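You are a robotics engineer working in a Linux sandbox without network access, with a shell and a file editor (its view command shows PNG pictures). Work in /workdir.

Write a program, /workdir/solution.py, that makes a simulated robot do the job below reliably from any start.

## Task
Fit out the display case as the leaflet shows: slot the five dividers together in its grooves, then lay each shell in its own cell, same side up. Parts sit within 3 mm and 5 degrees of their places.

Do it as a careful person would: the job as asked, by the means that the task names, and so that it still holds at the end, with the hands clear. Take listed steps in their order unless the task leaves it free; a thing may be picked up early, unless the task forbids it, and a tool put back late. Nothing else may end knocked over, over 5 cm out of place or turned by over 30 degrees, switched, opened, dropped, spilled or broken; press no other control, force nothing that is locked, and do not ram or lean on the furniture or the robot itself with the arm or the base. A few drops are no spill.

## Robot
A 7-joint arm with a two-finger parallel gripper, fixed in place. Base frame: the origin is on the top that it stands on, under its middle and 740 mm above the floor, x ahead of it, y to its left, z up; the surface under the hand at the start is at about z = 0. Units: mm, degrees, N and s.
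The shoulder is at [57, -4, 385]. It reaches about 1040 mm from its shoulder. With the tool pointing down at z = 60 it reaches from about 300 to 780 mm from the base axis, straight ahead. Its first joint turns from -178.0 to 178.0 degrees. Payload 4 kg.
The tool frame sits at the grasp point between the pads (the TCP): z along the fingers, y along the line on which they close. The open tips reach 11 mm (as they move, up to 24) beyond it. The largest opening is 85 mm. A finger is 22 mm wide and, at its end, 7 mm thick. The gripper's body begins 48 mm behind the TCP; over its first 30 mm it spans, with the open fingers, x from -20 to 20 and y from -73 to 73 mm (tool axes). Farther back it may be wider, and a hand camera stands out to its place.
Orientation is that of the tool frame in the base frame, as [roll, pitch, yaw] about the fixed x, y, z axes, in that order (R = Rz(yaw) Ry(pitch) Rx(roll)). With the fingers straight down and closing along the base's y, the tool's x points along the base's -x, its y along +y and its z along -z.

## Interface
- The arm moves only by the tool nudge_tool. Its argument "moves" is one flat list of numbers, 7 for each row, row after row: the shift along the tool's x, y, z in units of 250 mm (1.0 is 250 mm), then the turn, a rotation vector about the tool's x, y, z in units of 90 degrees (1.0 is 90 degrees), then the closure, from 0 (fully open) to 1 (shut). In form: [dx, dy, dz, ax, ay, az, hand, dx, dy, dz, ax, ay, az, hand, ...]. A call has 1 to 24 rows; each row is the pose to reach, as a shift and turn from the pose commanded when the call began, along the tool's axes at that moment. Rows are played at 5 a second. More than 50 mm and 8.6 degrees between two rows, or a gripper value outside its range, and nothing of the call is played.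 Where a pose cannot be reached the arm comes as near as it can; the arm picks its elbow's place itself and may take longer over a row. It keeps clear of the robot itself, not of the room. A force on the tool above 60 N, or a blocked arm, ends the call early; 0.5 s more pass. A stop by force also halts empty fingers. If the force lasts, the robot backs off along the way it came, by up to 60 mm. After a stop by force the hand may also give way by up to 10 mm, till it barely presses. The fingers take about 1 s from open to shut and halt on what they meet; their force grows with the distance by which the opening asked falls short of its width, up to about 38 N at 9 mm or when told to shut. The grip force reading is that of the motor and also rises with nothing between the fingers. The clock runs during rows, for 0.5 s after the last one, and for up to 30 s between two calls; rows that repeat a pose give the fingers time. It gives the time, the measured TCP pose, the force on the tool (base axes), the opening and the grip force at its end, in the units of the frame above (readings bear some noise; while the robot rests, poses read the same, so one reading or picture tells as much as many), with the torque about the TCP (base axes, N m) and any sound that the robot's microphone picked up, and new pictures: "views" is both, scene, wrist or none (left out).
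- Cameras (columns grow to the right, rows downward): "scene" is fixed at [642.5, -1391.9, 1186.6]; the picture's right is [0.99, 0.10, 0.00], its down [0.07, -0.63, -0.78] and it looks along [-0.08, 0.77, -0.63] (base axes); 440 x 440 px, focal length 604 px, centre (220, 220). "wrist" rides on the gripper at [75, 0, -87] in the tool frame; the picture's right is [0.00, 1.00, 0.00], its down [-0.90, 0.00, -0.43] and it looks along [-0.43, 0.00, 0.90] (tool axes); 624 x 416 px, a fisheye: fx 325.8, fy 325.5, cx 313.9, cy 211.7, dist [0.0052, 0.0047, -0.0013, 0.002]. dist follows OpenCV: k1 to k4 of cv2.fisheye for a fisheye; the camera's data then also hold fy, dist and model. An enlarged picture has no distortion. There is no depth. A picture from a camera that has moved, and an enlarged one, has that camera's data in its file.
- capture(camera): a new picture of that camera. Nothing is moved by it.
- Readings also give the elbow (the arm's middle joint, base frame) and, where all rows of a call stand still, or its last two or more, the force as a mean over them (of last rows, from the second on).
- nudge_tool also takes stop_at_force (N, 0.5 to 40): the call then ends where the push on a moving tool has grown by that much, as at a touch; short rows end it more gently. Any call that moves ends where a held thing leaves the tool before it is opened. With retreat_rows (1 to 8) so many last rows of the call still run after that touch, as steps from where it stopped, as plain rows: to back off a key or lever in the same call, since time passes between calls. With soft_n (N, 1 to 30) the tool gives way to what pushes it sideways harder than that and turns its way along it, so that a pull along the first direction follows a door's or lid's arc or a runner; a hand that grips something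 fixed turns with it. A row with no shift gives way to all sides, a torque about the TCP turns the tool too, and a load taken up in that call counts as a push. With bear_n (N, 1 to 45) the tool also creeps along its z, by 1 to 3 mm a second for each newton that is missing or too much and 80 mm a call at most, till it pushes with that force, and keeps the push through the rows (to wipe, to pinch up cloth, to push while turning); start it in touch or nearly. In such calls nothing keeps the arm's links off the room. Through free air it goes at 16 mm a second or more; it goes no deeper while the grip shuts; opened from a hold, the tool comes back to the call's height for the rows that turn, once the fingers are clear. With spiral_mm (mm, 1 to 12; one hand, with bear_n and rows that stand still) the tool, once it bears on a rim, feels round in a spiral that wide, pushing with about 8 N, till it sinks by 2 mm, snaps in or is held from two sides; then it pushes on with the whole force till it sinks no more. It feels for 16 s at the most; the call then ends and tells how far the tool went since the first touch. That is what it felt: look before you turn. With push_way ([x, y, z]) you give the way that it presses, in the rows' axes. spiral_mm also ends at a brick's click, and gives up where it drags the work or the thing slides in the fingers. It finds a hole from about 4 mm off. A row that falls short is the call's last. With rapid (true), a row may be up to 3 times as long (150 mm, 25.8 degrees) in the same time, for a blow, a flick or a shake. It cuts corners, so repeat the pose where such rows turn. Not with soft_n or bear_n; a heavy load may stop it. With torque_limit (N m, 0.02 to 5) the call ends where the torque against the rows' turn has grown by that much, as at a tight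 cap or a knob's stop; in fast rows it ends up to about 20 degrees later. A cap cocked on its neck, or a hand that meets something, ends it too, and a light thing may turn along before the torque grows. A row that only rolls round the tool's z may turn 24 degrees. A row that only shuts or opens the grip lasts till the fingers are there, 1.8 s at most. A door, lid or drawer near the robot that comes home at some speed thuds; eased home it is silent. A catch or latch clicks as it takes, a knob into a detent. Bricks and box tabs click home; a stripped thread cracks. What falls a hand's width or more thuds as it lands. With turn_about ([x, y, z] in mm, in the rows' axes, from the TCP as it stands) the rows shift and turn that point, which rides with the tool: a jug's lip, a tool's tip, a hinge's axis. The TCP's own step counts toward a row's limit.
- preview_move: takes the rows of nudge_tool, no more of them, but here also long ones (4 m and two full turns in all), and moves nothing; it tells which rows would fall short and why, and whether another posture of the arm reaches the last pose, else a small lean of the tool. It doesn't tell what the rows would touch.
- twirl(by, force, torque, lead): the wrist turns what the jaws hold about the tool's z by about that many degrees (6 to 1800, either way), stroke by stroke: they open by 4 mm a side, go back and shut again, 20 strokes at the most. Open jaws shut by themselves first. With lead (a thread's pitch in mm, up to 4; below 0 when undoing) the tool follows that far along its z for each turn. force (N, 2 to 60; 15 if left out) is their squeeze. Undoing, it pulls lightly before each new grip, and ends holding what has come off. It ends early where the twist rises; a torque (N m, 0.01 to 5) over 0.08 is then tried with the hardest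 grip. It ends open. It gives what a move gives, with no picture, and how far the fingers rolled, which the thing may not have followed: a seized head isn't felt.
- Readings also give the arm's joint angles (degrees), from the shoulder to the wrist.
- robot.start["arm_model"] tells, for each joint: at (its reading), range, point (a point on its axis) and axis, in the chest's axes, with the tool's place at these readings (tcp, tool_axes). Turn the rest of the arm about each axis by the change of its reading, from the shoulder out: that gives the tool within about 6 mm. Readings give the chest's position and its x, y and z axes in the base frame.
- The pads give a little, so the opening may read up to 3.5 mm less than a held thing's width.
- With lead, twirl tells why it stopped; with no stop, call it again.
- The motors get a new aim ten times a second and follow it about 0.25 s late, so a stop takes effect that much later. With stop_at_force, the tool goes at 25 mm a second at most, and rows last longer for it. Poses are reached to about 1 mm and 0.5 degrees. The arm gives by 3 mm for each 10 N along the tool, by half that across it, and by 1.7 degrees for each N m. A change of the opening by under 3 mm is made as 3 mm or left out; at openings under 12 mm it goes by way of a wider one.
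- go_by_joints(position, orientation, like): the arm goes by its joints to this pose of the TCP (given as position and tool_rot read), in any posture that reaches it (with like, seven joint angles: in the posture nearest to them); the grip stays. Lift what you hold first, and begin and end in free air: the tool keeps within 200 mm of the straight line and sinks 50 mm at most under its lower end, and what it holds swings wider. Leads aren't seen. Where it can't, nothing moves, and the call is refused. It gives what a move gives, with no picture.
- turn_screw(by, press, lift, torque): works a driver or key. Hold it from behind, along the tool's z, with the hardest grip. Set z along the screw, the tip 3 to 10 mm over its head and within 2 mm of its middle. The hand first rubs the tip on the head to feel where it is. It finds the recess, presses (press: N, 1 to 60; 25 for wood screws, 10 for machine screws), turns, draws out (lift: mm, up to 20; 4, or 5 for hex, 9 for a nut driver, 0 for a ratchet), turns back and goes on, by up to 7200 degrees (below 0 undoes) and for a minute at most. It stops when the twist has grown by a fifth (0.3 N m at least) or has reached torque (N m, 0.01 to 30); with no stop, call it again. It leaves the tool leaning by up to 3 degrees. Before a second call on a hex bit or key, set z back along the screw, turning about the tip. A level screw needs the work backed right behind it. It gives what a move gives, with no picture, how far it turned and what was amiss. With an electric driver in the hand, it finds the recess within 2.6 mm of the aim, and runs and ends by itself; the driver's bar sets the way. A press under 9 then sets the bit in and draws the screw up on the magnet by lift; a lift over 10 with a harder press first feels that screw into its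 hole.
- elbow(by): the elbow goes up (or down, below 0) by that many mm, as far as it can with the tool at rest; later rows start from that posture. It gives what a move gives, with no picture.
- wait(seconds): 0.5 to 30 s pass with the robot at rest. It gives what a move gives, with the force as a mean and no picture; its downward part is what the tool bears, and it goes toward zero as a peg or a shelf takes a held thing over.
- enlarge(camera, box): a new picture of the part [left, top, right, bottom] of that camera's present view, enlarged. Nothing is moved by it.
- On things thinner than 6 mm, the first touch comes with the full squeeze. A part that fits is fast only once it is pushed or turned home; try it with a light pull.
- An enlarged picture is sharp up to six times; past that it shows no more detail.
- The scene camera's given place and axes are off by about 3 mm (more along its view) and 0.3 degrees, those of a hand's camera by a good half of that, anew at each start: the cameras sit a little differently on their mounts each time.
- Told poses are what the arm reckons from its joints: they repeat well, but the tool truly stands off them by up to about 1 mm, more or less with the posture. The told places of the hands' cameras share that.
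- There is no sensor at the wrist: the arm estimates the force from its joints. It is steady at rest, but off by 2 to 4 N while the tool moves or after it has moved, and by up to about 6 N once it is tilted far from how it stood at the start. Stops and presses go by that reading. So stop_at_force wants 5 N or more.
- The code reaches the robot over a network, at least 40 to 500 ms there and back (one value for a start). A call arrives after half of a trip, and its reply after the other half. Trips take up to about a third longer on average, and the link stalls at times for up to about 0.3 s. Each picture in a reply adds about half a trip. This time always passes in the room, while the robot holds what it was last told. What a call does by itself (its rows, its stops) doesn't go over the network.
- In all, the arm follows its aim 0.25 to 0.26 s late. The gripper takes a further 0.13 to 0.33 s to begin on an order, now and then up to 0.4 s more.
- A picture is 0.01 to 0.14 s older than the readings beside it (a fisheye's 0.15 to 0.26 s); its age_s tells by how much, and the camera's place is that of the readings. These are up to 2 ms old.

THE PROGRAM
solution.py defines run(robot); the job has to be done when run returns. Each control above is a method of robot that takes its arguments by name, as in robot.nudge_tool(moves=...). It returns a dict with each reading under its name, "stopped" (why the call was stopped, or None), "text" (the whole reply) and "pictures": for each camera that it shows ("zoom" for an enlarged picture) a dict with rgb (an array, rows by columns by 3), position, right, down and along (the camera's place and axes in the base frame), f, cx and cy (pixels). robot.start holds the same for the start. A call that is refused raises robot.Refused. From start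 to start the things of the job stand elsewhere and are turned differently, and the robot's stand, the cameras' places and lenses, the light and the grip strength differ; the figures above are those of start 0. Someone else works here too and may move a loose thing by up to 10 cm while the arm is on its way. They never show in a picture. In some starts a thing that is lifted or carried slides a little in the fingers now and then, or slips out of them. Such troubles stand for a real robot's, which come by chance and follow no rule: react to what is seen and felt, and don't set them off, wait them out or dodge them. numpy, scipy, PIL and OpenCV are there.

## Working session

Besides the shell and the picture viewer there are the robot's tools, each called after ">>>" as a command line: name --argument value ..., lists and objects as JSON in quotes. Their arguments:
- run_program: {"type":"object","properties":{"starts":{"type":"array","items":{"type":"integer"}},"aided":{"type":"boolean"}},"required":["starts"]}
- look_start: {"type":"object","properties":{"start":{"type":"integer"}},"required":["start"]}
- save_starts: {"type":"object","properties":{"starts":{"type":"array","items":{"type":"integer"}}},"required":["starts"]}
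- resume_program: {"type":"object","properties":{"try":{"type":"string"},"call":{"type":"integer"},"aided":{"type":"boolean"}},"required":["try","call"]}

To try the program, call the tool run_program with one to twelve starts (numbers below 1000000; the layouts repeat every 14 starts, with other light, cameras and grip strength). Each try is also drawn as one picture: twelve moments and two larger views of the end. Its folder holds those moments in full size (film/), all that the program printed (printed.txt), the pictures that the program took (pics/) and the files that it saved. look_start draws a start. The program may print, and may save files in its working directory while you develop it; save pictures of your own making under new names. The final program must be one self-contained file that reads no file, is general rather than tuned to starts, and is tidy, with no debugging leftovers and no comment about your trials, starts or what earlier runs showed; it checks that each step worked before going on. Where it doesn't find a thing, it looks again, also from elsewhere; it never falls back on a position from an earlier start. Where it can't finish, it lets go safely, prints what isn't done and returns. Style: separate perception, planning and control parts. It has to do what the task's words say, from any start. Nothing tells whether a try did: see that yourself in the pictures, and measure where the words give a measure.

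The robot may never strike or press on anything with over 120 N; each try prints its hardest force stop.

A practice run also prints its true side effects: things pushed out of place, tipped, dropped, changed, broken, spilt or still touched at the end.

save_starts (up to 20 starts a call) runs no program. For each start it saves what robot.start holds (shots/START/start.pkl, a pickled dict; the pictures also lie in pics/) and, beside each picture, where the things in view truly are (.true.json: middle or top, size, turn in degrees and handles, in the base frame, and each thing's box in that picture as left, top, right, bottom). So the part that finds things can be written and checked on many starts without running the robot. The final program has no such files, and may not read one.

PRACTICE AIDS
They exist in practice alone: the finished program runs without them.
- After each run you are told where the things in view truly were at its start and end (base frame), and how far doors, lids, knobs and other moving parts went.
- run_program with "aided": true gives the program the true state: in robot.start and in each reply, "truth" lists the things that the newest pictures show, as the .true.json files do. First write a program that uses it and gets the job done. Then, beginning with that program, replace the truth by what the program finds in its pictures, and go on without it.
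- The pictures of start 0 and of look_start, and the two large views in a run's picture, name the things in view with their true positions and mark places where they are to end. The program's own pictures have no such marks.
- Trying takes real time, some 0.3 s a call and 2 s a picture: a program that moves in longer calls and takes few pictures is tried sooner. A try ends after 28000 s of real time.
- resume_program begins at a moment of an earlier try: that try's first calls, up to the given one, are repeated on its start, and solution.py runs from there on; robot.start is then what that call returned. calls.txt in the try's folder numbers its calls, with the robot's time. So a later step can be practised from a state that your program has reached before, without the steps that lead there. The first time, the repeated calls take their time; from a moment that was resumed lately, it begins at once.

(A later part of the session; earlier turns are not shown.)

```bash
cd /workdir; cut -c1-200 runs/037_start551/out.txt | head -220
```

```text
[6 8s]    rack [-5.05 -0.16] -0.19 0.78
[6 8s] overview 0.83 0.73 (467.0, -61.0, -48.0) (248.0, 167.0, -48.2) (674.0, -256.0, -45.0) (-252.0, 156.0, 4.6)
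[15 27s] mount [-0.11, -0.99, -0.14, 0.42, 1.47, -0.51, 0.04, -0.12, 0.1, 0.22, 0.18, -0.11, -0.06, -0.2, 0.07, 0.05, -0.04, -0.07, -0.2, 0.06, 0.18] 0.84
[20 34s] DIVIDER back long divider (-35.0, 15.0) [0. 0. 0.]
[22 37s]    rack [ 0.63 -0.04] -0.03 0.93
[24 39s]    seen [ 0.  -0.2  0. ] 1.0 [ 16.1  47.6 -20.4 134.6   5.3   2.6  96. ]
[31 50s]    case [-0.15  0.21] 0.02 0.93
[31 50s]    held [0.   0.04 0.  ] 0.92 0.034715063869953156
[36 56s]    case [ 0.15 -0.05] 0.01 0.95
[36 56s]    held [ 0.   -0.24  0.  ] 1.0 0.2090388834476471
[36 56s]    error 0.28 0.04 0.12
[39 59s]    entered True 0.6574352011084557 [ 0.4 -0.3 12. ] [ 0.   1.8 -0.5]
[39 59s]    ROCK
[41 66s]   STOP stopped in row 3: the force on the tool changed by as much as was asked; the commanded pose now lies on the ro [469.4 -19.5  40.8] [469.4 -19.4  35.8] [-23.9  57.7 -21.9 101.   15.6  3
[41 66s]    DOWN 0.0 [0.16 0.39 0.12] [-1.1  0.6  0.7] [-23.9  57.7 -21.9 101.   15.6  36.5 128.3]
[44 70s]    seated 0.99 [0.   0.22 0.07]
[49 75s] DIVIDER front long divider (0.0, 30.0) [20.  0.  0.]
[51 78s]    rack [-0.   -0.36] -0.1 0.84
[53 80s]    seen [0.  0.6 0. ] 1.0 [-16.5  56.1 -25.9 138.6 -10.3   8.2 139.5]
[62 93s]    case [ 0.11 -0.03] 0.11 0.89
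[64 97s]   STOP stopped in row 6: the force on the tool changed by as much as was asked; the commanded pose now lies on the ro [ 338.1 -194.3   32.8] [ 337.1 -194.3   27.1] [-51.4  63.3 -19.4  95.5  1
[65 98s]    rested [ 1.   0.  -0.3] [-0.3  1.9 -1.1]
[72 106s] DIVIDER front long divider (-35.0, 15.0) [0. 0. 0.]
[76 110s]    seen [0.  0.2 0. ] 1.0 [-48.7  49.6 -17.1 120.   21.1  28.2 147.8]
[83 120s]    case [-0.1  -0.01] -0.06 0.92
[83 120s]    held [ 0.   -0.01  0.  ] 0.94 1.2316977065056562
[90 128s]    case [0.32 0.16] -0.02 0.91
[90 128s]    held [ 0.   -0.02  0.  ] 1.0 -0.09669794887304306
[90 128s]    error 0.13 0.04 0.24
[93 131s]    entered True -0.374018557369709 [ 0.  -0.3 11.8] [ 0.6  1.1 -0.5]
[94 134s]   STOP stopped in row 5: the force on the tool changed by as much as was asked; the commanded pose now lies on the ro [424.5 -60.1  41. ] [423.7 -59.7  36.1] [-29.4  55.4 -19.7 108.2  15.9  
[94 134s]    DOWN -0.1 [0.29 0.12 0.24] [-0.9  0.  -0.3] [-29.4  55.4 -19.7 108.2  15.9  32.  133.6]
[97 137s]    seated 0.96 [0.   0.04 0.13]
[102 143s] DIVIDER left short divider (-5.0, 12.0) [0. 0. 0.]
[104 146s]    rack [0.16 0.25] 0.06 0.97
[106 148s]    seen [0.  0.1 0. ] 1.0 [ 21.   46.  -12.4 127.2 -16.7  10.4 118.2]
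[114 166s]    case [-0.64 -0.24] 0.05 0.9
[114 166s]    held [-0.    0.07  0.  ] 1.0 -0.27655025012791157
[116 170s]   STOP stopped in row 5: the force on the tool changed by as much as was asked; the commanded pose now lies on the ro [428.7   4.   62.5] [429.2   4.2  59.3] [ 45.4  68.   63.4 113.5 -63.6 
[117 171s]    squared [-0.4 -0.2  0.2]
[124 180s]    case [0.17 0.27] -0.09 0.9
[124 180s]    held [ 0.   -0.07  0.  ] 0.94 -0.19468341022729874
[124 180s]    error 0.36 0.06 0.25
[127 183s]    entered True 0.10775816440582275 [-0.3  0.2 12.8] [0.4 0.4 2.8]
[128 185s]   STOP stopped in row 5: the force on the tool changed by as much as was asked; the commanded pose now lies on the ro [425.5 -15.3  40.2] [425.  -15.6  32.4] [ 41.8  69.7  60.4 114.2 -66.5 
[128 185s]    DOWN -0.2 [0.   0.01 0.25] [-0.7 -1.4  0.9] [ 41.8  69.7  60.4 114.2 -66.5  53.2 -82.2]
[131 189s]    seated 0.97 [0.   0.37 0.34]
[134 200s]    parked [-18.3  16.2  -6.4 104.4   2.1  59.5  52.9]
[138 206s] DIVIDER middle short divider (-5.0, 20.0) [0. 0. 0.]
[140 209s]    rack [0.48 0.18] -0.2 0.97
[142 211s]    seen [-0.   0.2  0. ] 1.0 [  0.2  50.4 -23.7 138.2   1.3   2.7 113.3]
[150 230s]    case [-0.19 -0.45] 0.13 0.92
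[150 230s]    held [0.   0.09 0.  ] 0.97 -0.9600089006125927
[152 234s]   STOP stopped in row 5: the force on the tool changed by as much as was asked; the commanded pose now lies on the ro [473.3 -37.8  63.3] [472.9 -38.5  60.3] [ 38.4  71.1  61.3  98.6 -50.2 
[153 235s]    squared [0.4 0.7 0. ]
[159 242s]    case [0.08 0.28] -0.07 0.92
[159 242s]    held [0.   0.13 0.  ] 1.0 -15.383358173072338
[159 242s]    error 15.74 0.19 0.15
[164 248s]    case [-0.22 -0.13] -0.03 0.9
[164 248s]    held [-0.   -0.12  0.  ] 0.95 15.370544999837875
[164 248s]    error 15.21 0.33 0.06
[173 259s]    case [0.07 0.23] 0.0 0.93
[173 259s]    held [-0.    0.17  0.  ] 1.0 -15.561459843069315
[173 259s]    error 15.6 0.13 0.17
[175 261s]    case [-0.01 -0.06] 0.01 0.9
[175 261s]    held [ 0.   -0.31  0.  ] 0.82 15.49289266159758
[175 261s]    error 15.67 0.24 0.18
[181 268s]    case [-0.01  0.04] 0.01 0.93
[181 268s]    held [0.  0.1 0. ] 1.0 -15.694728042930365
[181 268s]    error 15.59 0.15 0.27
[184 272s]    case [-0.18 -0.27] -0.02 0.88
[184 272s]    held [0.   0.15 0.  ] 0.89 15.493344894610345
[184 272s]    error 15.47 0.04 0.09
[187 274s]    entered True 1.1866224259138107 [15.4 -0.2 15.5] [-1.4 -0.9  9.5]
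[187 274s]    ROCK
[189 282s]   STOP stopped in row 4: the force on the tool changed by as much as was asked; the commanded pose now lies on the ro [481.5 -47.7  53.4] [481.1 -47.   33.3] [ 36.4  72.3  60.6  96.7 -50.6 
[190 284s]   STOP stopped in row 5: the force on the tool changed by as much as was asked; the commanded pose now lies on the ro [481.5 -47.1  52.6] [481.1 -47.   33.3] [ 36.3  72.4  60.4  96.6 -50.3 
[190 284s]    DOWN 11.3 [15.97  0.42  0.09] [-1.2 -0.4  2.5] [ 36.3  72.4  60.4  96.6 -50.3  60.7 -98.2]
[193 287s]    seated 0.48 [0.   0.15 0.18]
[193 287s] middle short divider: it hasn't stayed in its grooves
[201 300s]    rack [-5.37 -0.83] -0.15 0.96
[201 300s] overview 0.71 0.73 (466.0, -61.0, -48.0) (248.0, 167.0, -48.2) (675.0, -258.0, -45.0) (-252.0, 158.0, 4.3)
[204 305s]    bar [478. -50.  41.] (array([482., -45.,  15.]), 42)
[213 312s]    stray [-7.2 -1.2 17.3  0.2 -4.2 -1. ] [5.2, 2.3, 5.7] 9630
[213 312s] STRAY [477.7 -50.6  32.3] 42.2 [ 0.07 -0.02  1.  ]
[217 320s]    stray grip [-6. -0. 11.] 21.4
[222 334s]    stray gripped 4.7 [ 0.2  0.4 -0.3] [-0.  -0.1 -0.9]
[231 348s]    case [-0.08  0.2 ] -0.11 0.85
[232 350s]   resync [ 1.6 -0.7 11.5]
[233 352s]   STOP stopped in row 9: the force on the tool changed by as much as was asked; the commanded pose now lies on the ro [ 333.2 -190.7   24.1] [ 332.2 -189.2   26.2] [-35.2  51.3  -0.1 127.7 
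[233 352s]    rested [ 1.  -1.5 -8.1] [-0.6 -0.1  1.4]
[238 363s]   resync [ 1.4 -1.5 -1.1]
[241 366s] DIVIDER middle short divider (-5.0, 12.0) [0. 0. 0.]
[243 368s]    seen [0.  1.1 0. ] 0.39 [-55.   43.4 -25.3 117.3  23.7  36.6 145. ]
[243 368s] middle short divider: it doesn't stand where it did
[250 378s]    rack [-5.4   0.09] -0.39 0.94
[250 378s] overview 0.81 0.69 (466.0, -61.0, -48.1) (248.0, 168.0, -48.4) (674.0, -258.0, -45.0) (-252.0, 156.0, 4.6)
[253 382s]    bar [ 329. -184.   22.] (array([ 343., -238.,   15.]), 40)
[262 390s]    stray [ -4.    1.4  14.6   1.6 -11.9  -1.1] [10.0, 5.4, 11.2] 5040
[262 390s] STRAY [ 338.7 -239.9   29.6] 42.1 [ 0.21 -0.02  0.98]
[266 395s]    stray grip [-0. -0. 11.] 21.4
[270 405s]    stray gripped 4.7 [0.9 0.9 0.5] [-0.5  0.4  0.5]
[279 417s]    case [ 0.64 -0.57] 0.08 0.82
[281 421s]   STOP stopped in row 6: the force on the tool changed by as much as was asked; the commanded pose now lies on the ro [ 327.7 -184.4   33.4] [ 328.4 -184.2   27.5] [-34.6  49.6  -0.1 129.5 
[282 422s]    rested [-0.6  1.2 -0. ] [ 1.1 -0.3 -0.4]
[289 430s] DIVIDER middle short divider (-5.0, 12.0) [0. 0. 0.]
[293 434s]    seen [-0.  -0.2  0. ] 0.87 [-45.7  48.7 -12.4 118.   15.4  26.6 153. ]
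[301 452s]    case [-0.56  0.23] 0.07 0.86
[301 452s]    held [ 0.   -0.09  0.  ] 0.97 4.589956179261208
[303 456s]   STOP stopped in row 5: the force on the tool changed by as much as was asked; the commanded pose now lies on the ro [465.5 -45.   64.9] [465.3 -45.2  59.9] [ 35.4  66.2  59.1 106.3 -56.7 
[304 457s]    squared [0.2 0.2 2.6]
[314 470s]    case [-0.13  0.09] -0.05 0.88
[314 470s]    held [0.  0.3 0. ] 0.91 -1.76026217546314
[314 470s]    error 2.18 0.32 0.12
[319 476s]    case [0.11 0.08] -0.01 0.88
[319 476s]    held [ 0.    0.01 -0.  ] 0.91 0.36271102726459503
[319 476s]    error 0.45 0.22 0.04
[325 483s]    case [0.02 0.05] -0.0 0.88
[325 483s]    held [ 0.   -0.13  0.  ] 0.91 0.08806710690259933
[325 483s]    error 0.07 0.06 0.03
[328 486s]    entered True -0.17102011293172836 [-0.  -0.1 13.5] [-0.1 -0.7  5.9]
[329 488s]   STOP stopped in row 4: the force on the tool changed by as much as was asked; the commanded pose now lies on the ro [462.8 -64.2  54.6] [462.9 -64.5  33. ] [ 32.6  67.1  58.  106.5 -57.8 
[330 489s]   STOP stopped in row 4: the force on the tool changed by as much as was asked; the commanded pose now lies on the ro [462.7 -64.3  54.5] [462.9 -64.5  33. ] [ 32.5  67.1  57.8 106.4 -57.5 
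[330 489s]    DOWN 13.5 [0.05 0.14 0.19] [-0.6 -1.1  2.2] [ 32.5  67.1  57.8 106.4 -57.5  52.6 -85.6]
[333 493s]    seated 0.57 [0.   0.25 0.57]
[336 504s]    parked [-18.6  16.3  -6.6 104.4   2.   59.5  53.2]
[340 510s] DIVIDER right short divider (70.0, 30.0) [30.  0.  0.]
[342 513s]    rack [ 1.07 -0.68] 0.08 0.83
[344 515s]    seen [0. 0. 0.] 1.0 [-31.9  53.6 -23.  131.7   4.8  22.7 140.6]
[353 528s]    case [ 0.51 -0.26] 0.04 0.82
[355 532s]   STOP stopped in row 6: the force on the tool changed by as much as was asked; the commanded pose now lies on the ro [ 383.5 -245.5   36.3] [ 383.6 -245.7   30.6] [-49.7  66.7 -17.2  80.2 
[356 533s]    rested [-0.1  0.3 -0.3] [-0.4  1.5 -0.7]
[363 541s] DIVIDER right short divider (-5.0, 12.0) [0. 0. 0.]
[367 545s]    seen [0.  0.3 0. ] 1.0 [-45.9  48.9 -12.5 117.7  15.4  26.8 153.9]
[369 548s]   STOP stopped in row 4: the force on the tool changed by as much as was asked; the commanded pose now lies on the ro [ 329.4 -185.1   48. ] [ 329.  -184.5   32.8] [-45.6  50.6 -12.  117.5 
[370 550s]   STOP stopped in row 2: the force on the tool changed by as much as was asked; the commanded pose now lies on the ro [ 327.7 -185.3   39.4] [ 329.  -184.5   32.8] [-45.7  51.9 -11.8 117.4 
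[377 566s]    case [-0.8   0.19] 0.02 0.82
[377 566s]    held [-0.   -0.07  0.  ] 0.97 -0.11091992259025574
[378 567s]   resync [ 2.4 -3.7 10.1]
[379 569s]   STOP stopped in row 3: the force on the tool changed by as much as was asked; the commanded pose now lies on the ro [512.8 -88.2  87.8] [510.3 -86.4  59.9] [ 29.   66.4  61.   96.6 -52.2 
[380 570s]   STOP stopped in row 3: the force on the tool changed by as much as was asked; the commanded pose now lies on the ro [512.2 -88.2  88.2] [510.3 -86.4  59.9] [ 28.6  66.1  60.7  96.5 -52.  
[381 571s] right short divider: it met something above the case
[387 588s]    parked [-19.6  16.3  -8.1 104.5   2.7  59.3  52.3]
[391 595s]    case [ 1.33 -0.79] -0.08 0.66
[393 599s]   STOP stopped in row 6: the force on the tool changed by as much as was asked; the commanded pose now lies on the ro [ 327.9 -184.    30.9] [ 328.3 -184.3   26.9] [-44.6  53.1 -11.  117.3 
[394 600s]    rested [-0.  -0.  -1.7] [ 0.6 -0.8  1.2]
[401 608s] DIVIDER right short divider (-5.0, 12.0) [0. 0. 0.]
[405 612s]    seen [-0.  -0.1  0. ] 1.0 [-46.2  48.9 -13.  117.7  16.4  27.1 153.1]
[413 630s]    case [-1.06  0.49] 0.02 0.88
[413 630s]    held [ 0.    0.03 -0.  ] 0.79 -0.7789506912231445
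[414 632s]   resync [ 2.3 -4.4  9.6]
[415 633s]   STOP stopped in row 3: the force on the tool changed by as much as was asked; the commanded pose now lies on the ro [514.5 -89.1  87.3] [511.2 -86.1  59.8] [ 28.8  66.2  60.5  96.5 -51.8 
[416 634s]   STOP stopped in row 3: the force on the tool changed by as much as was asked; the commanded pose now lies on the ro [513.8 -90.4  87.2] [511.2 -86.1  59.8] [ 28.7  66.1  60.4  96.6 -51.7 
[417 636s] right short divider: it met something above the case
[423 653s]    parked [-19.5  16.2  -7.8 104.6   2.6  59.2  52.4]
[427 660s]    case [ 0.44 -0.08] 0.0 0.67
[429 664s]   STOP stopped in row 6: the force on the tool changed by as much as was asked; the commanded pose now lies on the ro [ 329.2 -185.5   30.5] [ 328.9 -185.6   26.8] [-44.8  53.1 -11.  117.3 
[430 665s]    rested [ 0.1  0.2 -2.3] [ 0.   0.3 -0.9]
[437 674s] DIVIDER right short divider (-5.0, 12.0) [0. 0. 0.]
[441 678s]    seen [0.  0.1 0. ] 0.95 [-46.3  48.8 -13.1 117.8  16.5  26.8 153.2]
[449 696s]    case [-0.45  0.3 ] 0.06 0.75
[449 696s]    held [0.   0.02 0.  ] 0.82 0.5400024056434631
[450 698s]   resync [ 2.1 -3.6  9.2]
[451 699s]   STOP stopped in row 3: the force on the tool changed by as much as was asked; the commanded pose now lies on the ro [512.5 -88.7  87.1] [510.5 -86.7  59.8] [ 28.7  66.4  61.   96.8 -52.7 
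[452 700s]   STOP stopped in row 3: the force on the tool changed by as much as was asked; the commanded pose now lies on the ro [512.5 -88.1  87.2] [510.5 -86.7  59.8] [ 28.5  66.2  60.7  96.6 -52.5 
[453 701s] right short divider: it met something above the case
[459 719s]    parked [-20.4  16.4  -9.2 104.3   3.2  59.5  52.1]
[463 726s]    case [ 0.48 -0.09] -0.09 0.64
[465 730s]   STOP stopped in row 6: the force on the tool changed by as much as was asked; the commanded pose now lies on the ro [ 327.6 -183.9   30.4] [ 328.4 -184.7   26.8] [-44.4  53.  -10.8 117.8 
[466 730s]    rested [-0.  -0.2 -2.1] [-0.6 -0.6  1.2]
[473 738s] DIVIDER right short divider (-5.0, 12.0) [0. 0. 0.]
[477 742s]    seen [-0.  -0.5  0. ] 1.0 [-46.9  49.1 -14.  117.6  18.   27.2 151.8]
[485 760s]    case [-0.45  0.02] 0.03 0.86
[485 760s]    held [ 0.   -0.15 -0.  ] 0.97 -0.741956858895719
[486 762s]   resync [ 1.8 -4.3  9.6]
[487 763s]   STOP stopped in row 3: the force on the tool changed by as much as was asked; the commanded pose now lies on the ro [513.7 -89.1  87.3] [511.3 -85.8  59.6] [ 28.8  66.3  60.5  96.3 -51.6 
[488 764s]   STOP stopped in row 3: the force on the tool changed by as much as was asked; the commanded pose now lies on the ro [514.  -88.7  87.2] [511.3 -85.8  59.6] [ 28.8  66.2  60.4  96.3 -51.5 
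[489 765s] right short divider: it met something above the case
[495 783s]    parked [-19.8  16.3  -8.  104.4   2.4  59.5  52.9]
[499 790s]    case [ 0.22 -0.09] -0.01 0.66
[501 794s]   STOP stopped in row 6: the force on the tool changed by as much as was asked; the commanded pose now lies on the ro [ 329.6 -185.2   30.7] [ 329.2 -185.4   26.6] [-44.7  53.1 -11.2 117.3 
[502 795s]    rested [ 0.4  0.1 -1.6] [-0.8 -0.5  1. ]
[509 803s] DIVIDER right short divider (-5.0, 12.0) [0. 0. 0.]
[513 806s]    seen [0.  0.7 0. ] 1.0 [-47.2  49.1 -14.3 117.7  18.3  27.1 151.5]
[521 824s]    case [-0.31  0.19] 0.02 0.87
[521 824s]    held [ 0.   -0.13  0.  ] 0.76 0.5076150526292622
[522 826s]   resync [ 2.7 -3.8  9.4]
[523 827s]   STOP stopped in row 3: the force on the tool changed by as much as was asked; the commanded pose now lies on the ro [512.5 -89.4  87.5] [510.  -86.9  59.7] [ 28.4  66.1  60.4  96.6 -52.  
[524 829s]   STOP stopped in row 3: the force on the tool changed by as much as was asked; the commanded pose now lies on the ro [512.5 -88.6  87.7] [510.  -86.9  59.7] [ 28.1  65.9  60.1  96.4 -51.9 
[525 830s] right short divider: it met something above the case
[531 847s]    parked [-20.5  16.3  -8.9 104.4   2.6  59.3  52.4]
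[535 854s]    case [0.28 0.02] 0.03 0.65
[537 858s]   STOP stopped in row 6: the force on the tool changed by as much as was asked; the commanded pose now lies on the ro [ 327.4 -183.5   30.4] [ 328.  -183.9   26.7] [-44.5  53.  -10.9 117.7 
[538 859s]    rested [-0.  -0.5 -2.2] [-0.1 -1.   0.7]
[545 868s] DIVIDER right short divider (-5.0, 12.0) [0. 0. 0.]
[549 872s]    seen [-0. -0.  0.] 0.94 [-46.2  48.9 -13.2 117.7  16.9  27.2 152.6]
[557 890s]    case [-0.3  -0.03] -0.04 0.88
[557 890s]    held [ 0.   -0.02  0.  ] 0.76 -0.053220175206661224
[558 892s]   resync [ 2.5 -4.   9.5]
[559 893s]   STOP stopped in row 3: the force on the tool changed by as much as was asked; the commanded pose now lies on the ro [513.4 -88.8  87.5] [510.9 -86.2  59.8] [ 28.5  66.   60.4  96.5 -52.  
[560 895s]   STOP stopped in row 3: the force on the tool changed by as much as was asked; the commanded pose now lies on the ro [512.7 -87.8  88. ] [510.9 -86.2  59.8] [ 28.2  65.9  60.2  96.3 -51.7 
[561 896s] right short divider: it met something above the case
[567 913s]    parked [-19.4  16.2  -7.6 104.5   2.3  59.2  52.8]
[571 920s]    case [0.5  0.07] -0.03 0.62
[573 924s]   STOP stopped in row 6: the force on the tool changed by as much as was asked; the commanded pose now lies on the ro [ 328.7 -184.8   31. ] [ 328.7 -184.8   26.8] [-44.8  53.1 -11.2 117.2 
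[574 925s]    rested [ 0.1 -0.1 -1.9] [-1.1 -0.4  0.4]
[581 933s] DIVIDER right short divider (-5.0, 12.0) [0. 0. 0.]
[585 937s]    seen [-0.  -0.2  0. ] 1.0 [-47.   49.1 -14.  117.7  18.   27.1 151.6]
[593 955s]    case [-0.54 -0.  ] 0.02 0.87
[593 955s]    held [-0.   -0.12  0.  ] 0.91 0.13228839635849
[594 956s]   resync [ 2.4 -4.3  9.3]
[595 958s]   STOP stopped in row 3: the force on the tool changed by as much as was asked; the commanded pose now lies on the ro [512.8 -89.1  86.7] [510.6 -86.3  59.3] [ 28.4  66.1  60.3  96.6 -52.  
[596 959s]   STOP stopped in row 3: the force on the tool changed by as much as was asked; the commanded pose now lies on the ro [513.2 -88.3  86.6] [510.6 -86.3  59.3] [ 28.4  66.1  60.2  96.4 -51.8 
[597 960s] right short divider: it met something above the case
[603 977s]    parked [-18.7  16.2  -6.8 104.4   2.1  59.5  53. ]
[607 984s]    case [ 0.68 -0.14] 0.02 0.66
[609 988s]   STOP stopped in row 6: the force on the tool changed by as much as was asked; the commanded pose now lies on the ro [ 327.6 -183.7   30.2] [ 328.5 -184.4   26.3] [-44.7  53.1 -10.9 117.7 
[610 989s]    rested [-0.5  0.4 -2. ] [-0.7 -2.  -0.1]
[613 996s] not done: right short divider, red scallop, white cockle, blue mussel, yellow clam, orange whelk, violet snail, cream turret, black periwinkle, green urchin, tiger cowrie, pink conch, teal 
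```

View /workdir/runs/037_start551/film.png

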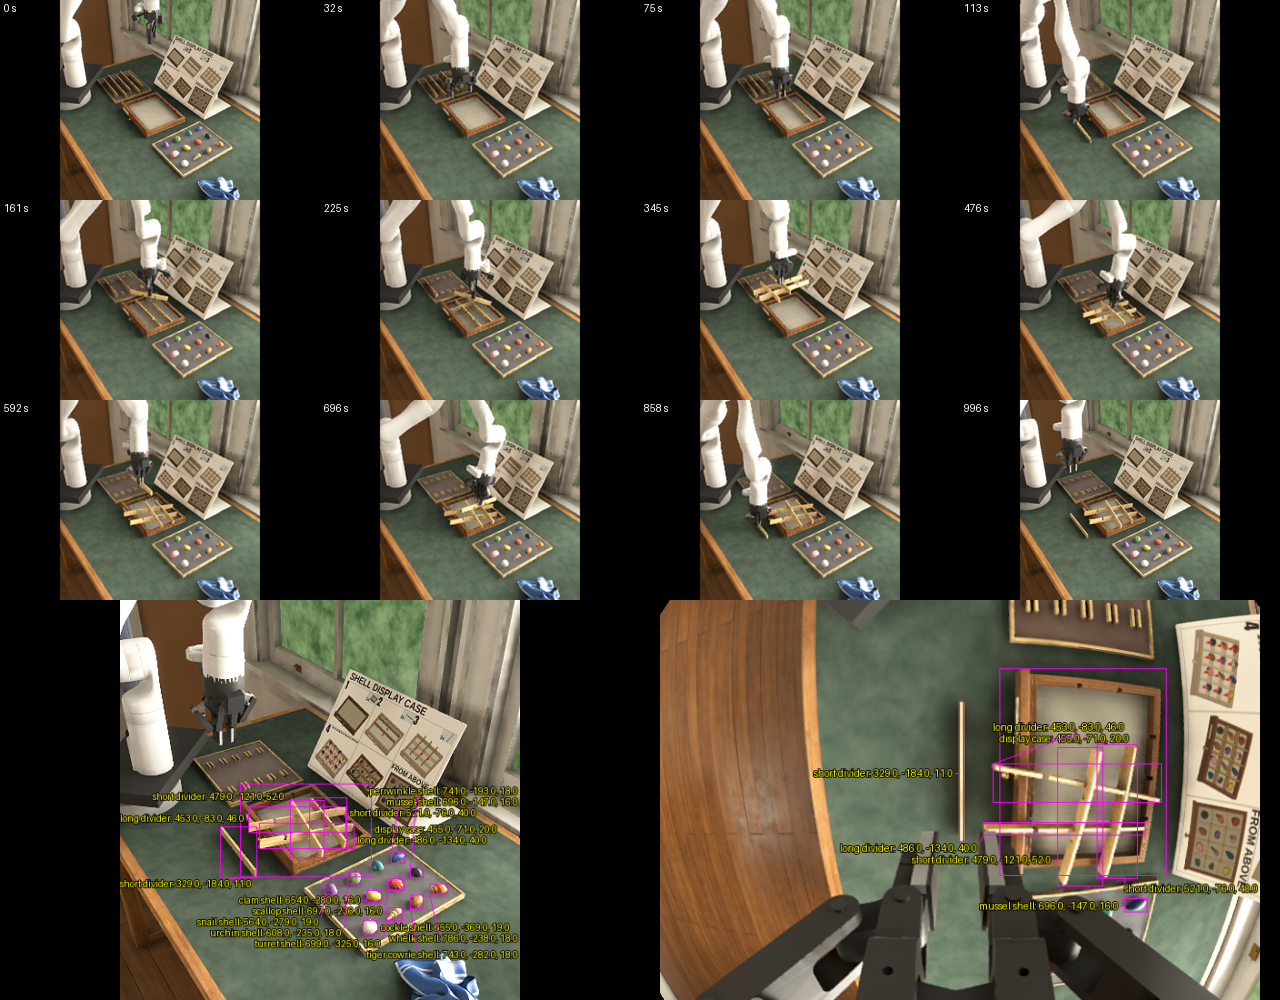

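```bash
cd /workdir; cat src/50_arm.py src/60_bench.py
```

```text
# ---------------------------------------------------------------------------------------------
# Control: the arm
# ---------------------------------------------------------------------------------------------

ROWS_PER_CALL = 24
ROW_TURN = 8.0


class Failure(Exception):
    """A step did not work out."""


def between(start, goal, swing, stride):
    """Poses from `start` to `goal`, a row apart; the hand turns about the vertical by `swing`."""
    rest = Rotation.from_matrix(turn("z", -swing) @ goal.axes @ start.axes.T).as_rotvec(degrees=True)
    shift = goal.at - start.at
    count = max(1, int(np.ceil(max(np.linalg.norm(shift) / stride, np.hypot(swing, np.linalg.norm(rest)) / ROW_TURN))))
    return [Pose(start.at + t * shift,
                 turn("z", t * swing) @ Rotation.from_rotvec(t * rest, degrees=True).as_matrix() @ start.axes)
            for t in np.arange(1, count + 1) / count]


class Arm:
    """Moves the hand through poses and takes pictures. `aim` is the commanded pose, `pose` the measured.

    `cramped` tells that the arm has fallen short of a pose in its present posture.
    """

    def __init__(self, robot):
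        self.robot = robot
        self.mount, self.cramped = np.zeros(6), False
        self._read(robot.start)
        self.aim = self.pose
        self.closure = float(np.clip(1.0 - self.opening / FULL_OPENING, 0.0, 1.0))

    def _read(self, reply):
        self.pose = Pose(reply["position"], turn("xyz", reply["tool_rot"]))
        self.opening = reply["gripper_width"]
        self.force = np.array(reply["wrist_force"], float)
        self.joints = np.array(reply["joint angles"], float)

    @property
    def is_holding(self):
        return self.opening > FULL_OPENING * (1.0 - self.closure) + 2.5

    def _rows(self, poses):
        rows = []
        for pose in poses:
            step = self.aim.inverse() * pose
            rows += [*step.at / 250.0, *Rotation.from_matrix(step.axes).as_rotvec(degrees=True) / 90.0, self.closure]
        return [float(number) for number in rows]

    def follow(self, poses, **options):
        """Plays the poses as rows; False if a touch or the arm's reach ended them early."""
        for first in range(0, len(poses), ROWS_PER_CALL):
            part = poses[first:first + ROWS_PER_CALL]
            reply = self.robot.nudge_tool(moves=self._rows(part), views="none", **options)
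            self._read(reply)
            fell_short = "out of reach" in reply["text"]
            if reply["stopped"] or fell_short:
                print('  STOP', (reply['stopped'] or 'REACH')[:110], self.pose.at, part[-1].at.round(1), self.joints)  #D
                self.aim, self.cramped = self.pose, self.cramped or fell_short
                return False
            self.aim = part[-1]
        return True

    def line(self, goal, stride=45.0, **options):
        return self.follow(between(self.aim, goal, wrap(goal.heading - self.aim.heading), stride), **options)

    def route(self, goals, stride=45.0):
        """Poses through the goals. Wide turns are made upright, the way that keeps the last joint in range."""
        poses, last = [], self.aim
        wrist = self.joints[6] + self.joints[4] * np.cos(np.radians(self.joints[5]))
        for goal in goals:
            wrist -= wrap(bearing(goal.at - FIRST_JOINT_AXIS) - bearing(last.at - FIRST_JOINT_AXIS))
            swing = wrap(goal.heading - last.heading)
            if abs(wrist + swing) > 180.0 and abs(swing) > 20.0:
                swing -= 360.0 * np.sign(wrist + swing)
            if abs(swing) > 100.0:
                first, second = (Pose.hand(last.at + t * (goal.at - last.at), last.heading + t * swing)
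                                 for t in (0.2, 0.8))
                poses += between(last, first, 0.2 * swing, stride) + between(first, second, 0.6 * swing, stride)
                poses += between(second, goal, 0.2 * swing, stride)
            else:
                poses += between(last, goal, swing, stride)
            last, wrist = goal, wrist + swing
        return poses

    def can_reach(self, goals):
        poses = self.route(goals)
        every = int(np.ceil(len(poses) / ROWS_PER_CALL))
        try:
            reply = self.robot.preview_move(moves=self._rows(poses[::-1][::every][::-1]))
        except self.robot.Refused:
            return False
        return "every row is in reach" in reply["text"]

    def travel(self, goals, stride=45.0):
        """Goes through free air by way of the goals and comes to rest."""
        if not self.follow(self.route(goals, stride) + goals[-1:]):
            raise Failure("the arm stopped on its way")
        if np.linalg.norm(self.pose.at - self.aim.at) > 2.0:
            print('  resync', (self.pose.at - self.aim.at).round(1))  #D
            self.aim = self.pose

    def venture(self, goals):
        """Travels into a tight place; False if it didn't get there and has come back the same way."""
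        poses = [self.aim] + self.route(goals)
        try:
            self.travel(goals)
        except Failure:
            passed = max(1, np.argmin([np.linalg.norm(pose.at - self.pose.at) for pose in poses]))
            self.travel(poses[:passed][::-1])
            return False
        return True

    def travel_to_first(self, goals):
        """Goes to the first of the goals that is in reach."""
        for goal in goals:
            if self.can_reach([goal]):
                return self.travel([goal])
        raise Failure("no place to look from is in reach")

    def rise_to(self, height):
        if self.aim.at[2] < height - 1.0:
            self.line(self.aim.raised(height - self.aim.at[2]), 25.0)

    def feel_to(self, goal, force=8.0, stride=8.0):
        """Goes straight to the goal, slowly; False if it met something first."""
        start, way = self.aim.at, goal.at - self.aim.at
        if self.line(goal, stride, stop_at_force=force):
            return True
        on_line = start + way * ((self.pose.at - start) @ way) / max(way @ way, 1e-6)
        if np.linalg.norm(on_line - self.pose.at) < 3.0:
            self.aim = Pose(on_line, goal.axes)
        return False

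    def lower_to(self, goal, near, force=8.0, stride=8.0):
        """Feels its way down; True if it ends within `near` of the goal.

        The force estimate wavers, so a stop higher up counts only when the next push gets no further.
        """
        last_stop = np.inf
        while not (self.feel_to(goal, force, stride) or self.pose.at[2] < goal.at[2] + near):
            if self.pose.at[2] > last_stop - 1.5:
                return False
            last_stop = self.pose.at[2]
        return True

    def touch_down(self, goal, near, gap=1.2):
        """Feels its way down, and stays `gap` above what it touches; True if it ends within `near` of the goal."""
        arrived = self.lower_to(goal, near, stride=4.0)
        if self.pose.at[2] > goal.at[2] + 0.7:
            self.line(self.aim.raised(self.pose.at[2] + gap - self.aim.at[2]))
        return arrived

    def unfold_to(self, goal):
        """Goes to a goal high in free air by the joints, into a posture with the elbow up."""
        like = [bearing(goal.at - FIRST_JOINT_AXIS), 25.0, 0.0, 95.0, 0.0, 60.0, float(last_joint(goal))]
        orientation = Rotation.from_matrix(goal.axes).as_euler("xyz", degrees=True)
        try:
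            self._read(self.robot.go_by_joints(position=goal.at.tolist(), orientation=orientation.tolist(), like=like))
        except self.robot.Refused as refusal:
            raise Failure("the arm can't get back above the case") from refusal
        self.aim = goal if np.linalg.norm(self.pose.at - goal.at) < 2.0 else self.pose
        self.cramped = False

    def raise_elbow(self):
        with suppress(self.robot.Refused):
            self._read(self.robot.elbow(by=150.0))

    def open_to(self, opening):
        self.closure = float(np.clip(1.0 - opening / FULL_OPENING, 0.0, 1.0))
        self.follow([self.aim] * 3)

    def look(self):
        reply = self.robot.capture(camera="wrist")
        return View(reply["pictures"]["wrist"], self.pose, self.opening).remounted(self.mount)

    def look_closer(self, view, point, radius):
        """An enlarged picture of what lies within `radius` of `point` in the present view."""
        middle, half = view.pixels(point), radius / view.footprint(point)
        size = np.array(view.rgb.shape[1::-1])
        box = np.concatenate([np.clip(middle - half, 0, size - 20), np.clip(middle + half, 20, size)])
        reply = self.robot.enlarge(camera="wrist", box=[int(side) for side in box])
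        return View(reply["pictures"]["zoom"], self.pose, self.opening).remounted(self.mount)

    def look_from_room(self):
        return View(self.robot.capture(camera="scene")["pictures"]["scene"])



# ---------------------------------------------------------------------------------------------
# Control: keeping track of the case, the rack and the tray
# ---------------------------------------------------------------------------------------------

CLEAR_HEIGHT = 100.0
HUB_HEIGHT = 150.0
TURNING_HEIGHT = 220.0  # for turning with a divider in the hand
PARKING_HEIGHT = 320.0
OVERVIEW_HEIGHT = 470.0

# Heading against the case, lean and height of the hand.
CALIBRATION_VIEWS = ((90.0, 0.0, 170.0), (180.0, 0.0, 150.0), (-90.0, 0.0, 170.0), (-45.0, 25.0, 130.0))


class Bench:
    """Knows where the big things stand, and looks for them again when a picture disagrees."""

    def __init__(self, arm):
        self.arm = arm
        self.case = self.rack = self.tray = self.leaflet = self.felt = None
        self.racked, self.seated = set(DIVIDERS), set()

    def blocks(self):
        return (fixed_blocks(self.case, self.rack, self.tray)
                + [divider.block(self.rack * divider.slot) for divider in self.racked]
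                + [divider.block(self.case * divider.seat) for divider in self.seated])

    def obstacles(self):
        return np.vstack([block.top for block in self.blocks()])

    def survey(self):
        self.arm.rise_to(360.0)
        self.arm.open_to(FULL_OPENING)
        for _ in range(4):
            try:
                self._find_case_anywhere()
                self.overview(may_reverse=True)
                return self._calibrate()
            except Failure as failure:
                print(f"survey: {failure}")
                self.arm.rise_to(360.0)
        raise Failure("the case can't be made out")

    def _find_case_anywhere(self):
        """Looks with the scene camera, then with the hand camera all round the arm's front."""
        score, case = find_fixture(self.arm.look_from_room(), CASE, [300.0, 0.0], 650.0)
        for azimuth in (0.0, 45.0, 90.0, -45.0, -90.0):
            if score > 0.5:
                break
            middle = FIRST_JOINT_AXIS + 450.0 * direction(azimuth)
            self.arm.travel([camera_over(middle, OVERVIEW_HEIGHT + 50.0, azimuth + 180.0, 10.0)])
            score, case = find_fixture(self.arm.look(), CASE, middle, 350.0)
        if score <= 0.5:
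            raise Failure("the case is nowhere to be seen")
        self.case = case

    def overview(self, may_reverse=False):
        """Finds everything anew from high above the case."""
        arm = self.arm
        arm.rise_to(CLEAR_HEIGHT)
        set_back = -40.0 if arm.opening > 70.0 else -100.0
        for aside in (0.0, -70.0, 70.0):
            hand = camera_over(self.case.world([aside, set_back, 0.0]), OVERVIEW_HEIGHT, self.case.yaw - 90.0)
            if not arm.can_reach([hand]):
                self.park()
            arm.travel([hand])
            view = arm.look()
            score, case = find_fixture(view, CASE, self.case.at, 160.0)
            case, support = fit_edges(view, case if may_reverse else self._facing_as_case(case), case_edges, 4.0)
            if score > 0.3 and support > ENOUGH_SUPPORT:
                break
            print('overview failed', score, support)  #D
        else:
            raise Failure("the case can't be made out from above")
        self.case = case
        _, colours, valid = view.plan(case, (300.0, 300.0), 6.0)
        self.felt = felt_tones(tones(colours), valid)
        self.rack, self.tray = (self._facing_as_case(find_fixture(view, fixture, case.world([u, 0.0, 0.0]), 200.0)[1])
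                                for fixture, u in ((RACK, -330.0), (TRAY, 330.0)))
        self.refit_rack(view)
        self.leaflet = find_leaflet(view, case, self.felt)
        print('overview', round(score, 2), round(support, 2), *[(*p.at[:2].round().tolist(), round(p.yaw, 1)) for p in (self.case, self.rack, self.tray, case.inverse() * self.leaflet)])  #D

    def _facing_as_case(self, frame):
        return Pose.flat(*frame.at[:2], self.case.yaw + wrap(frame.yaw - self.case.yaw, 180.0))

    def _calibrate(self):
        """Finds the hand camera's mount from four views of the case."""
        views = []
        for heading, lean, height in CALIBRATION_VIEWS:
            self.arm.travel([Pose.hand(self.case.at + height * UP, self.case.yaw + heading, lean)])
            views.append(self.arm.look())
        mount, case, support = fit_mount(views, self.case)
        if support < 0.75:
            raise Failure("the views of the case disagree")
        self.arm.mount, self.case = mount, case

    def refit_case(self, view, doubt, held=False):
        """Brings the case's frame up to date; False if the case is not about where it was."""
        case, support = fit_edges(view, self.case, case_edges, doubt, held)
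        print('   case', (self.case.inverse() * case).at[:2].round(2), round(wrap(case.yaw - self.case.yaw), 2), round(support, 2))  #D
        if support > ENOUGH_SUPPORT:
            self.case = case
        return support > ENOUGH_SUPPORT

    def refit_rack(self, view):
        """The same for the rack, whose rim is often partly hidden."""
        rack, support = fit_edges(view, self.rack, rack_edges, 4.0)
        print('   rack', (self.rack.inverse() * rack).at[:2].round(2), round(wrap(rack.yaw - self.rack.yaw), 2), round(support, 2))  #D
        if support > ENOUGH_SUPPORT:
            self.rack = rack
        return support > 0.5 * ENOUGH_SUPPORT

    def look_down_at(self, point, height, lean=10.0):
        self.arm.rise_to(CLEAR_HEIGHT - 25.0)
        self.arm.travel_to_first(viewpoints(point, height, self.case, lean))
        return self.arm.look()

    def find_stray(self, divider, near):
        """The frame of a divider that lies about `near`, or else about the rack, the case or the table before it."""
        self.overview()
        for centre in (near, self.rack.at, self.case.at, self.case.world(REGRIP_PLACE.at)):
            wide = self._map_wood(centre, 400.0, Pose([*centre[:2], STRAY_LEVEL]), (300.0, 300.0))
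            bar = find_bar(wide, divider.length, 150.0)
            print('   bar', centre.round(), bar and (bar.at.round(), round(bar.yaw)))  #D
            if bar is None:
                continue
            eyes = bar.shifted(sidestep(bar, 0.0)).world([[0.0, side, 0.0] for side in (-90.0, 0.0, 90.0)])
            maps = [self._map_wood(eye, 300.0, bar, (divider.length / 2 + 50.0, 60.0)) for eye in eyes]
            frame = fit_stray(maps, divider)
            if frame is not None:
                return frame
        raise Failure("it is nowhere to be seen")

    def _map_wood(self, point, height, plane, half_size):
        view = self.look_down_at(point, height, CAMERA_PITCH)
        return WoodMap(view, plane, half_size, self.felt, self.leaflet, self.blocks())

    def go_to_hub(self, heading, height=HUB_HEIGHT):
        """Brings the hand upright above the case's front half, with the elbow up."""
        self.arm.rise_to(height - (HUB_HEIGHT - CLEAR_HEIGHT))
        hub = Pose.hand(self.case.world([0.0, -60.0, height]), heading)
        if self.arm.cramped or not self.arm.can_reach([hub]):
            self.park()
        self.arm.travel([hub])
        self.arm.raise_elbow()

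    def park(self):
        """Brings the hand high above the case and the arm into its plainest posture."""
        self.arm.rise_to(PARKING_HEIGHT)
        self.arm.unfold_to(Pose.hand(self.case.world([0.0, -40.0, PARKING_HEIGHT]), self.case.yaw - 90.0))
        print('   parked', self.arm.joints)  #D

    def set_down_load(self):
        """Sets down on the table whatever is still held."""
        arm = self.arm
        if arm.is_holding and self.case is not None:
            arm.rise_to(CLEAR_HEIGHT + 10.0)
            alongside = arm.aim.swung(wrap(self.case.yaw - arm.aim.heading, 180.0), arm.aim.at)
            low = Pose(self.case.world(REGRIP_PLACE.at), alongside.axes)
            arm.follow(arm.route([low.raised(arm.aim.at[2] - low.at[2])]))
            arm.touch_down(arm.aim.raised(low.at[2] - arm.aim.at[2]), 0.0, 0.0)
            arm.open_to(arm.opening + 16.0)
```

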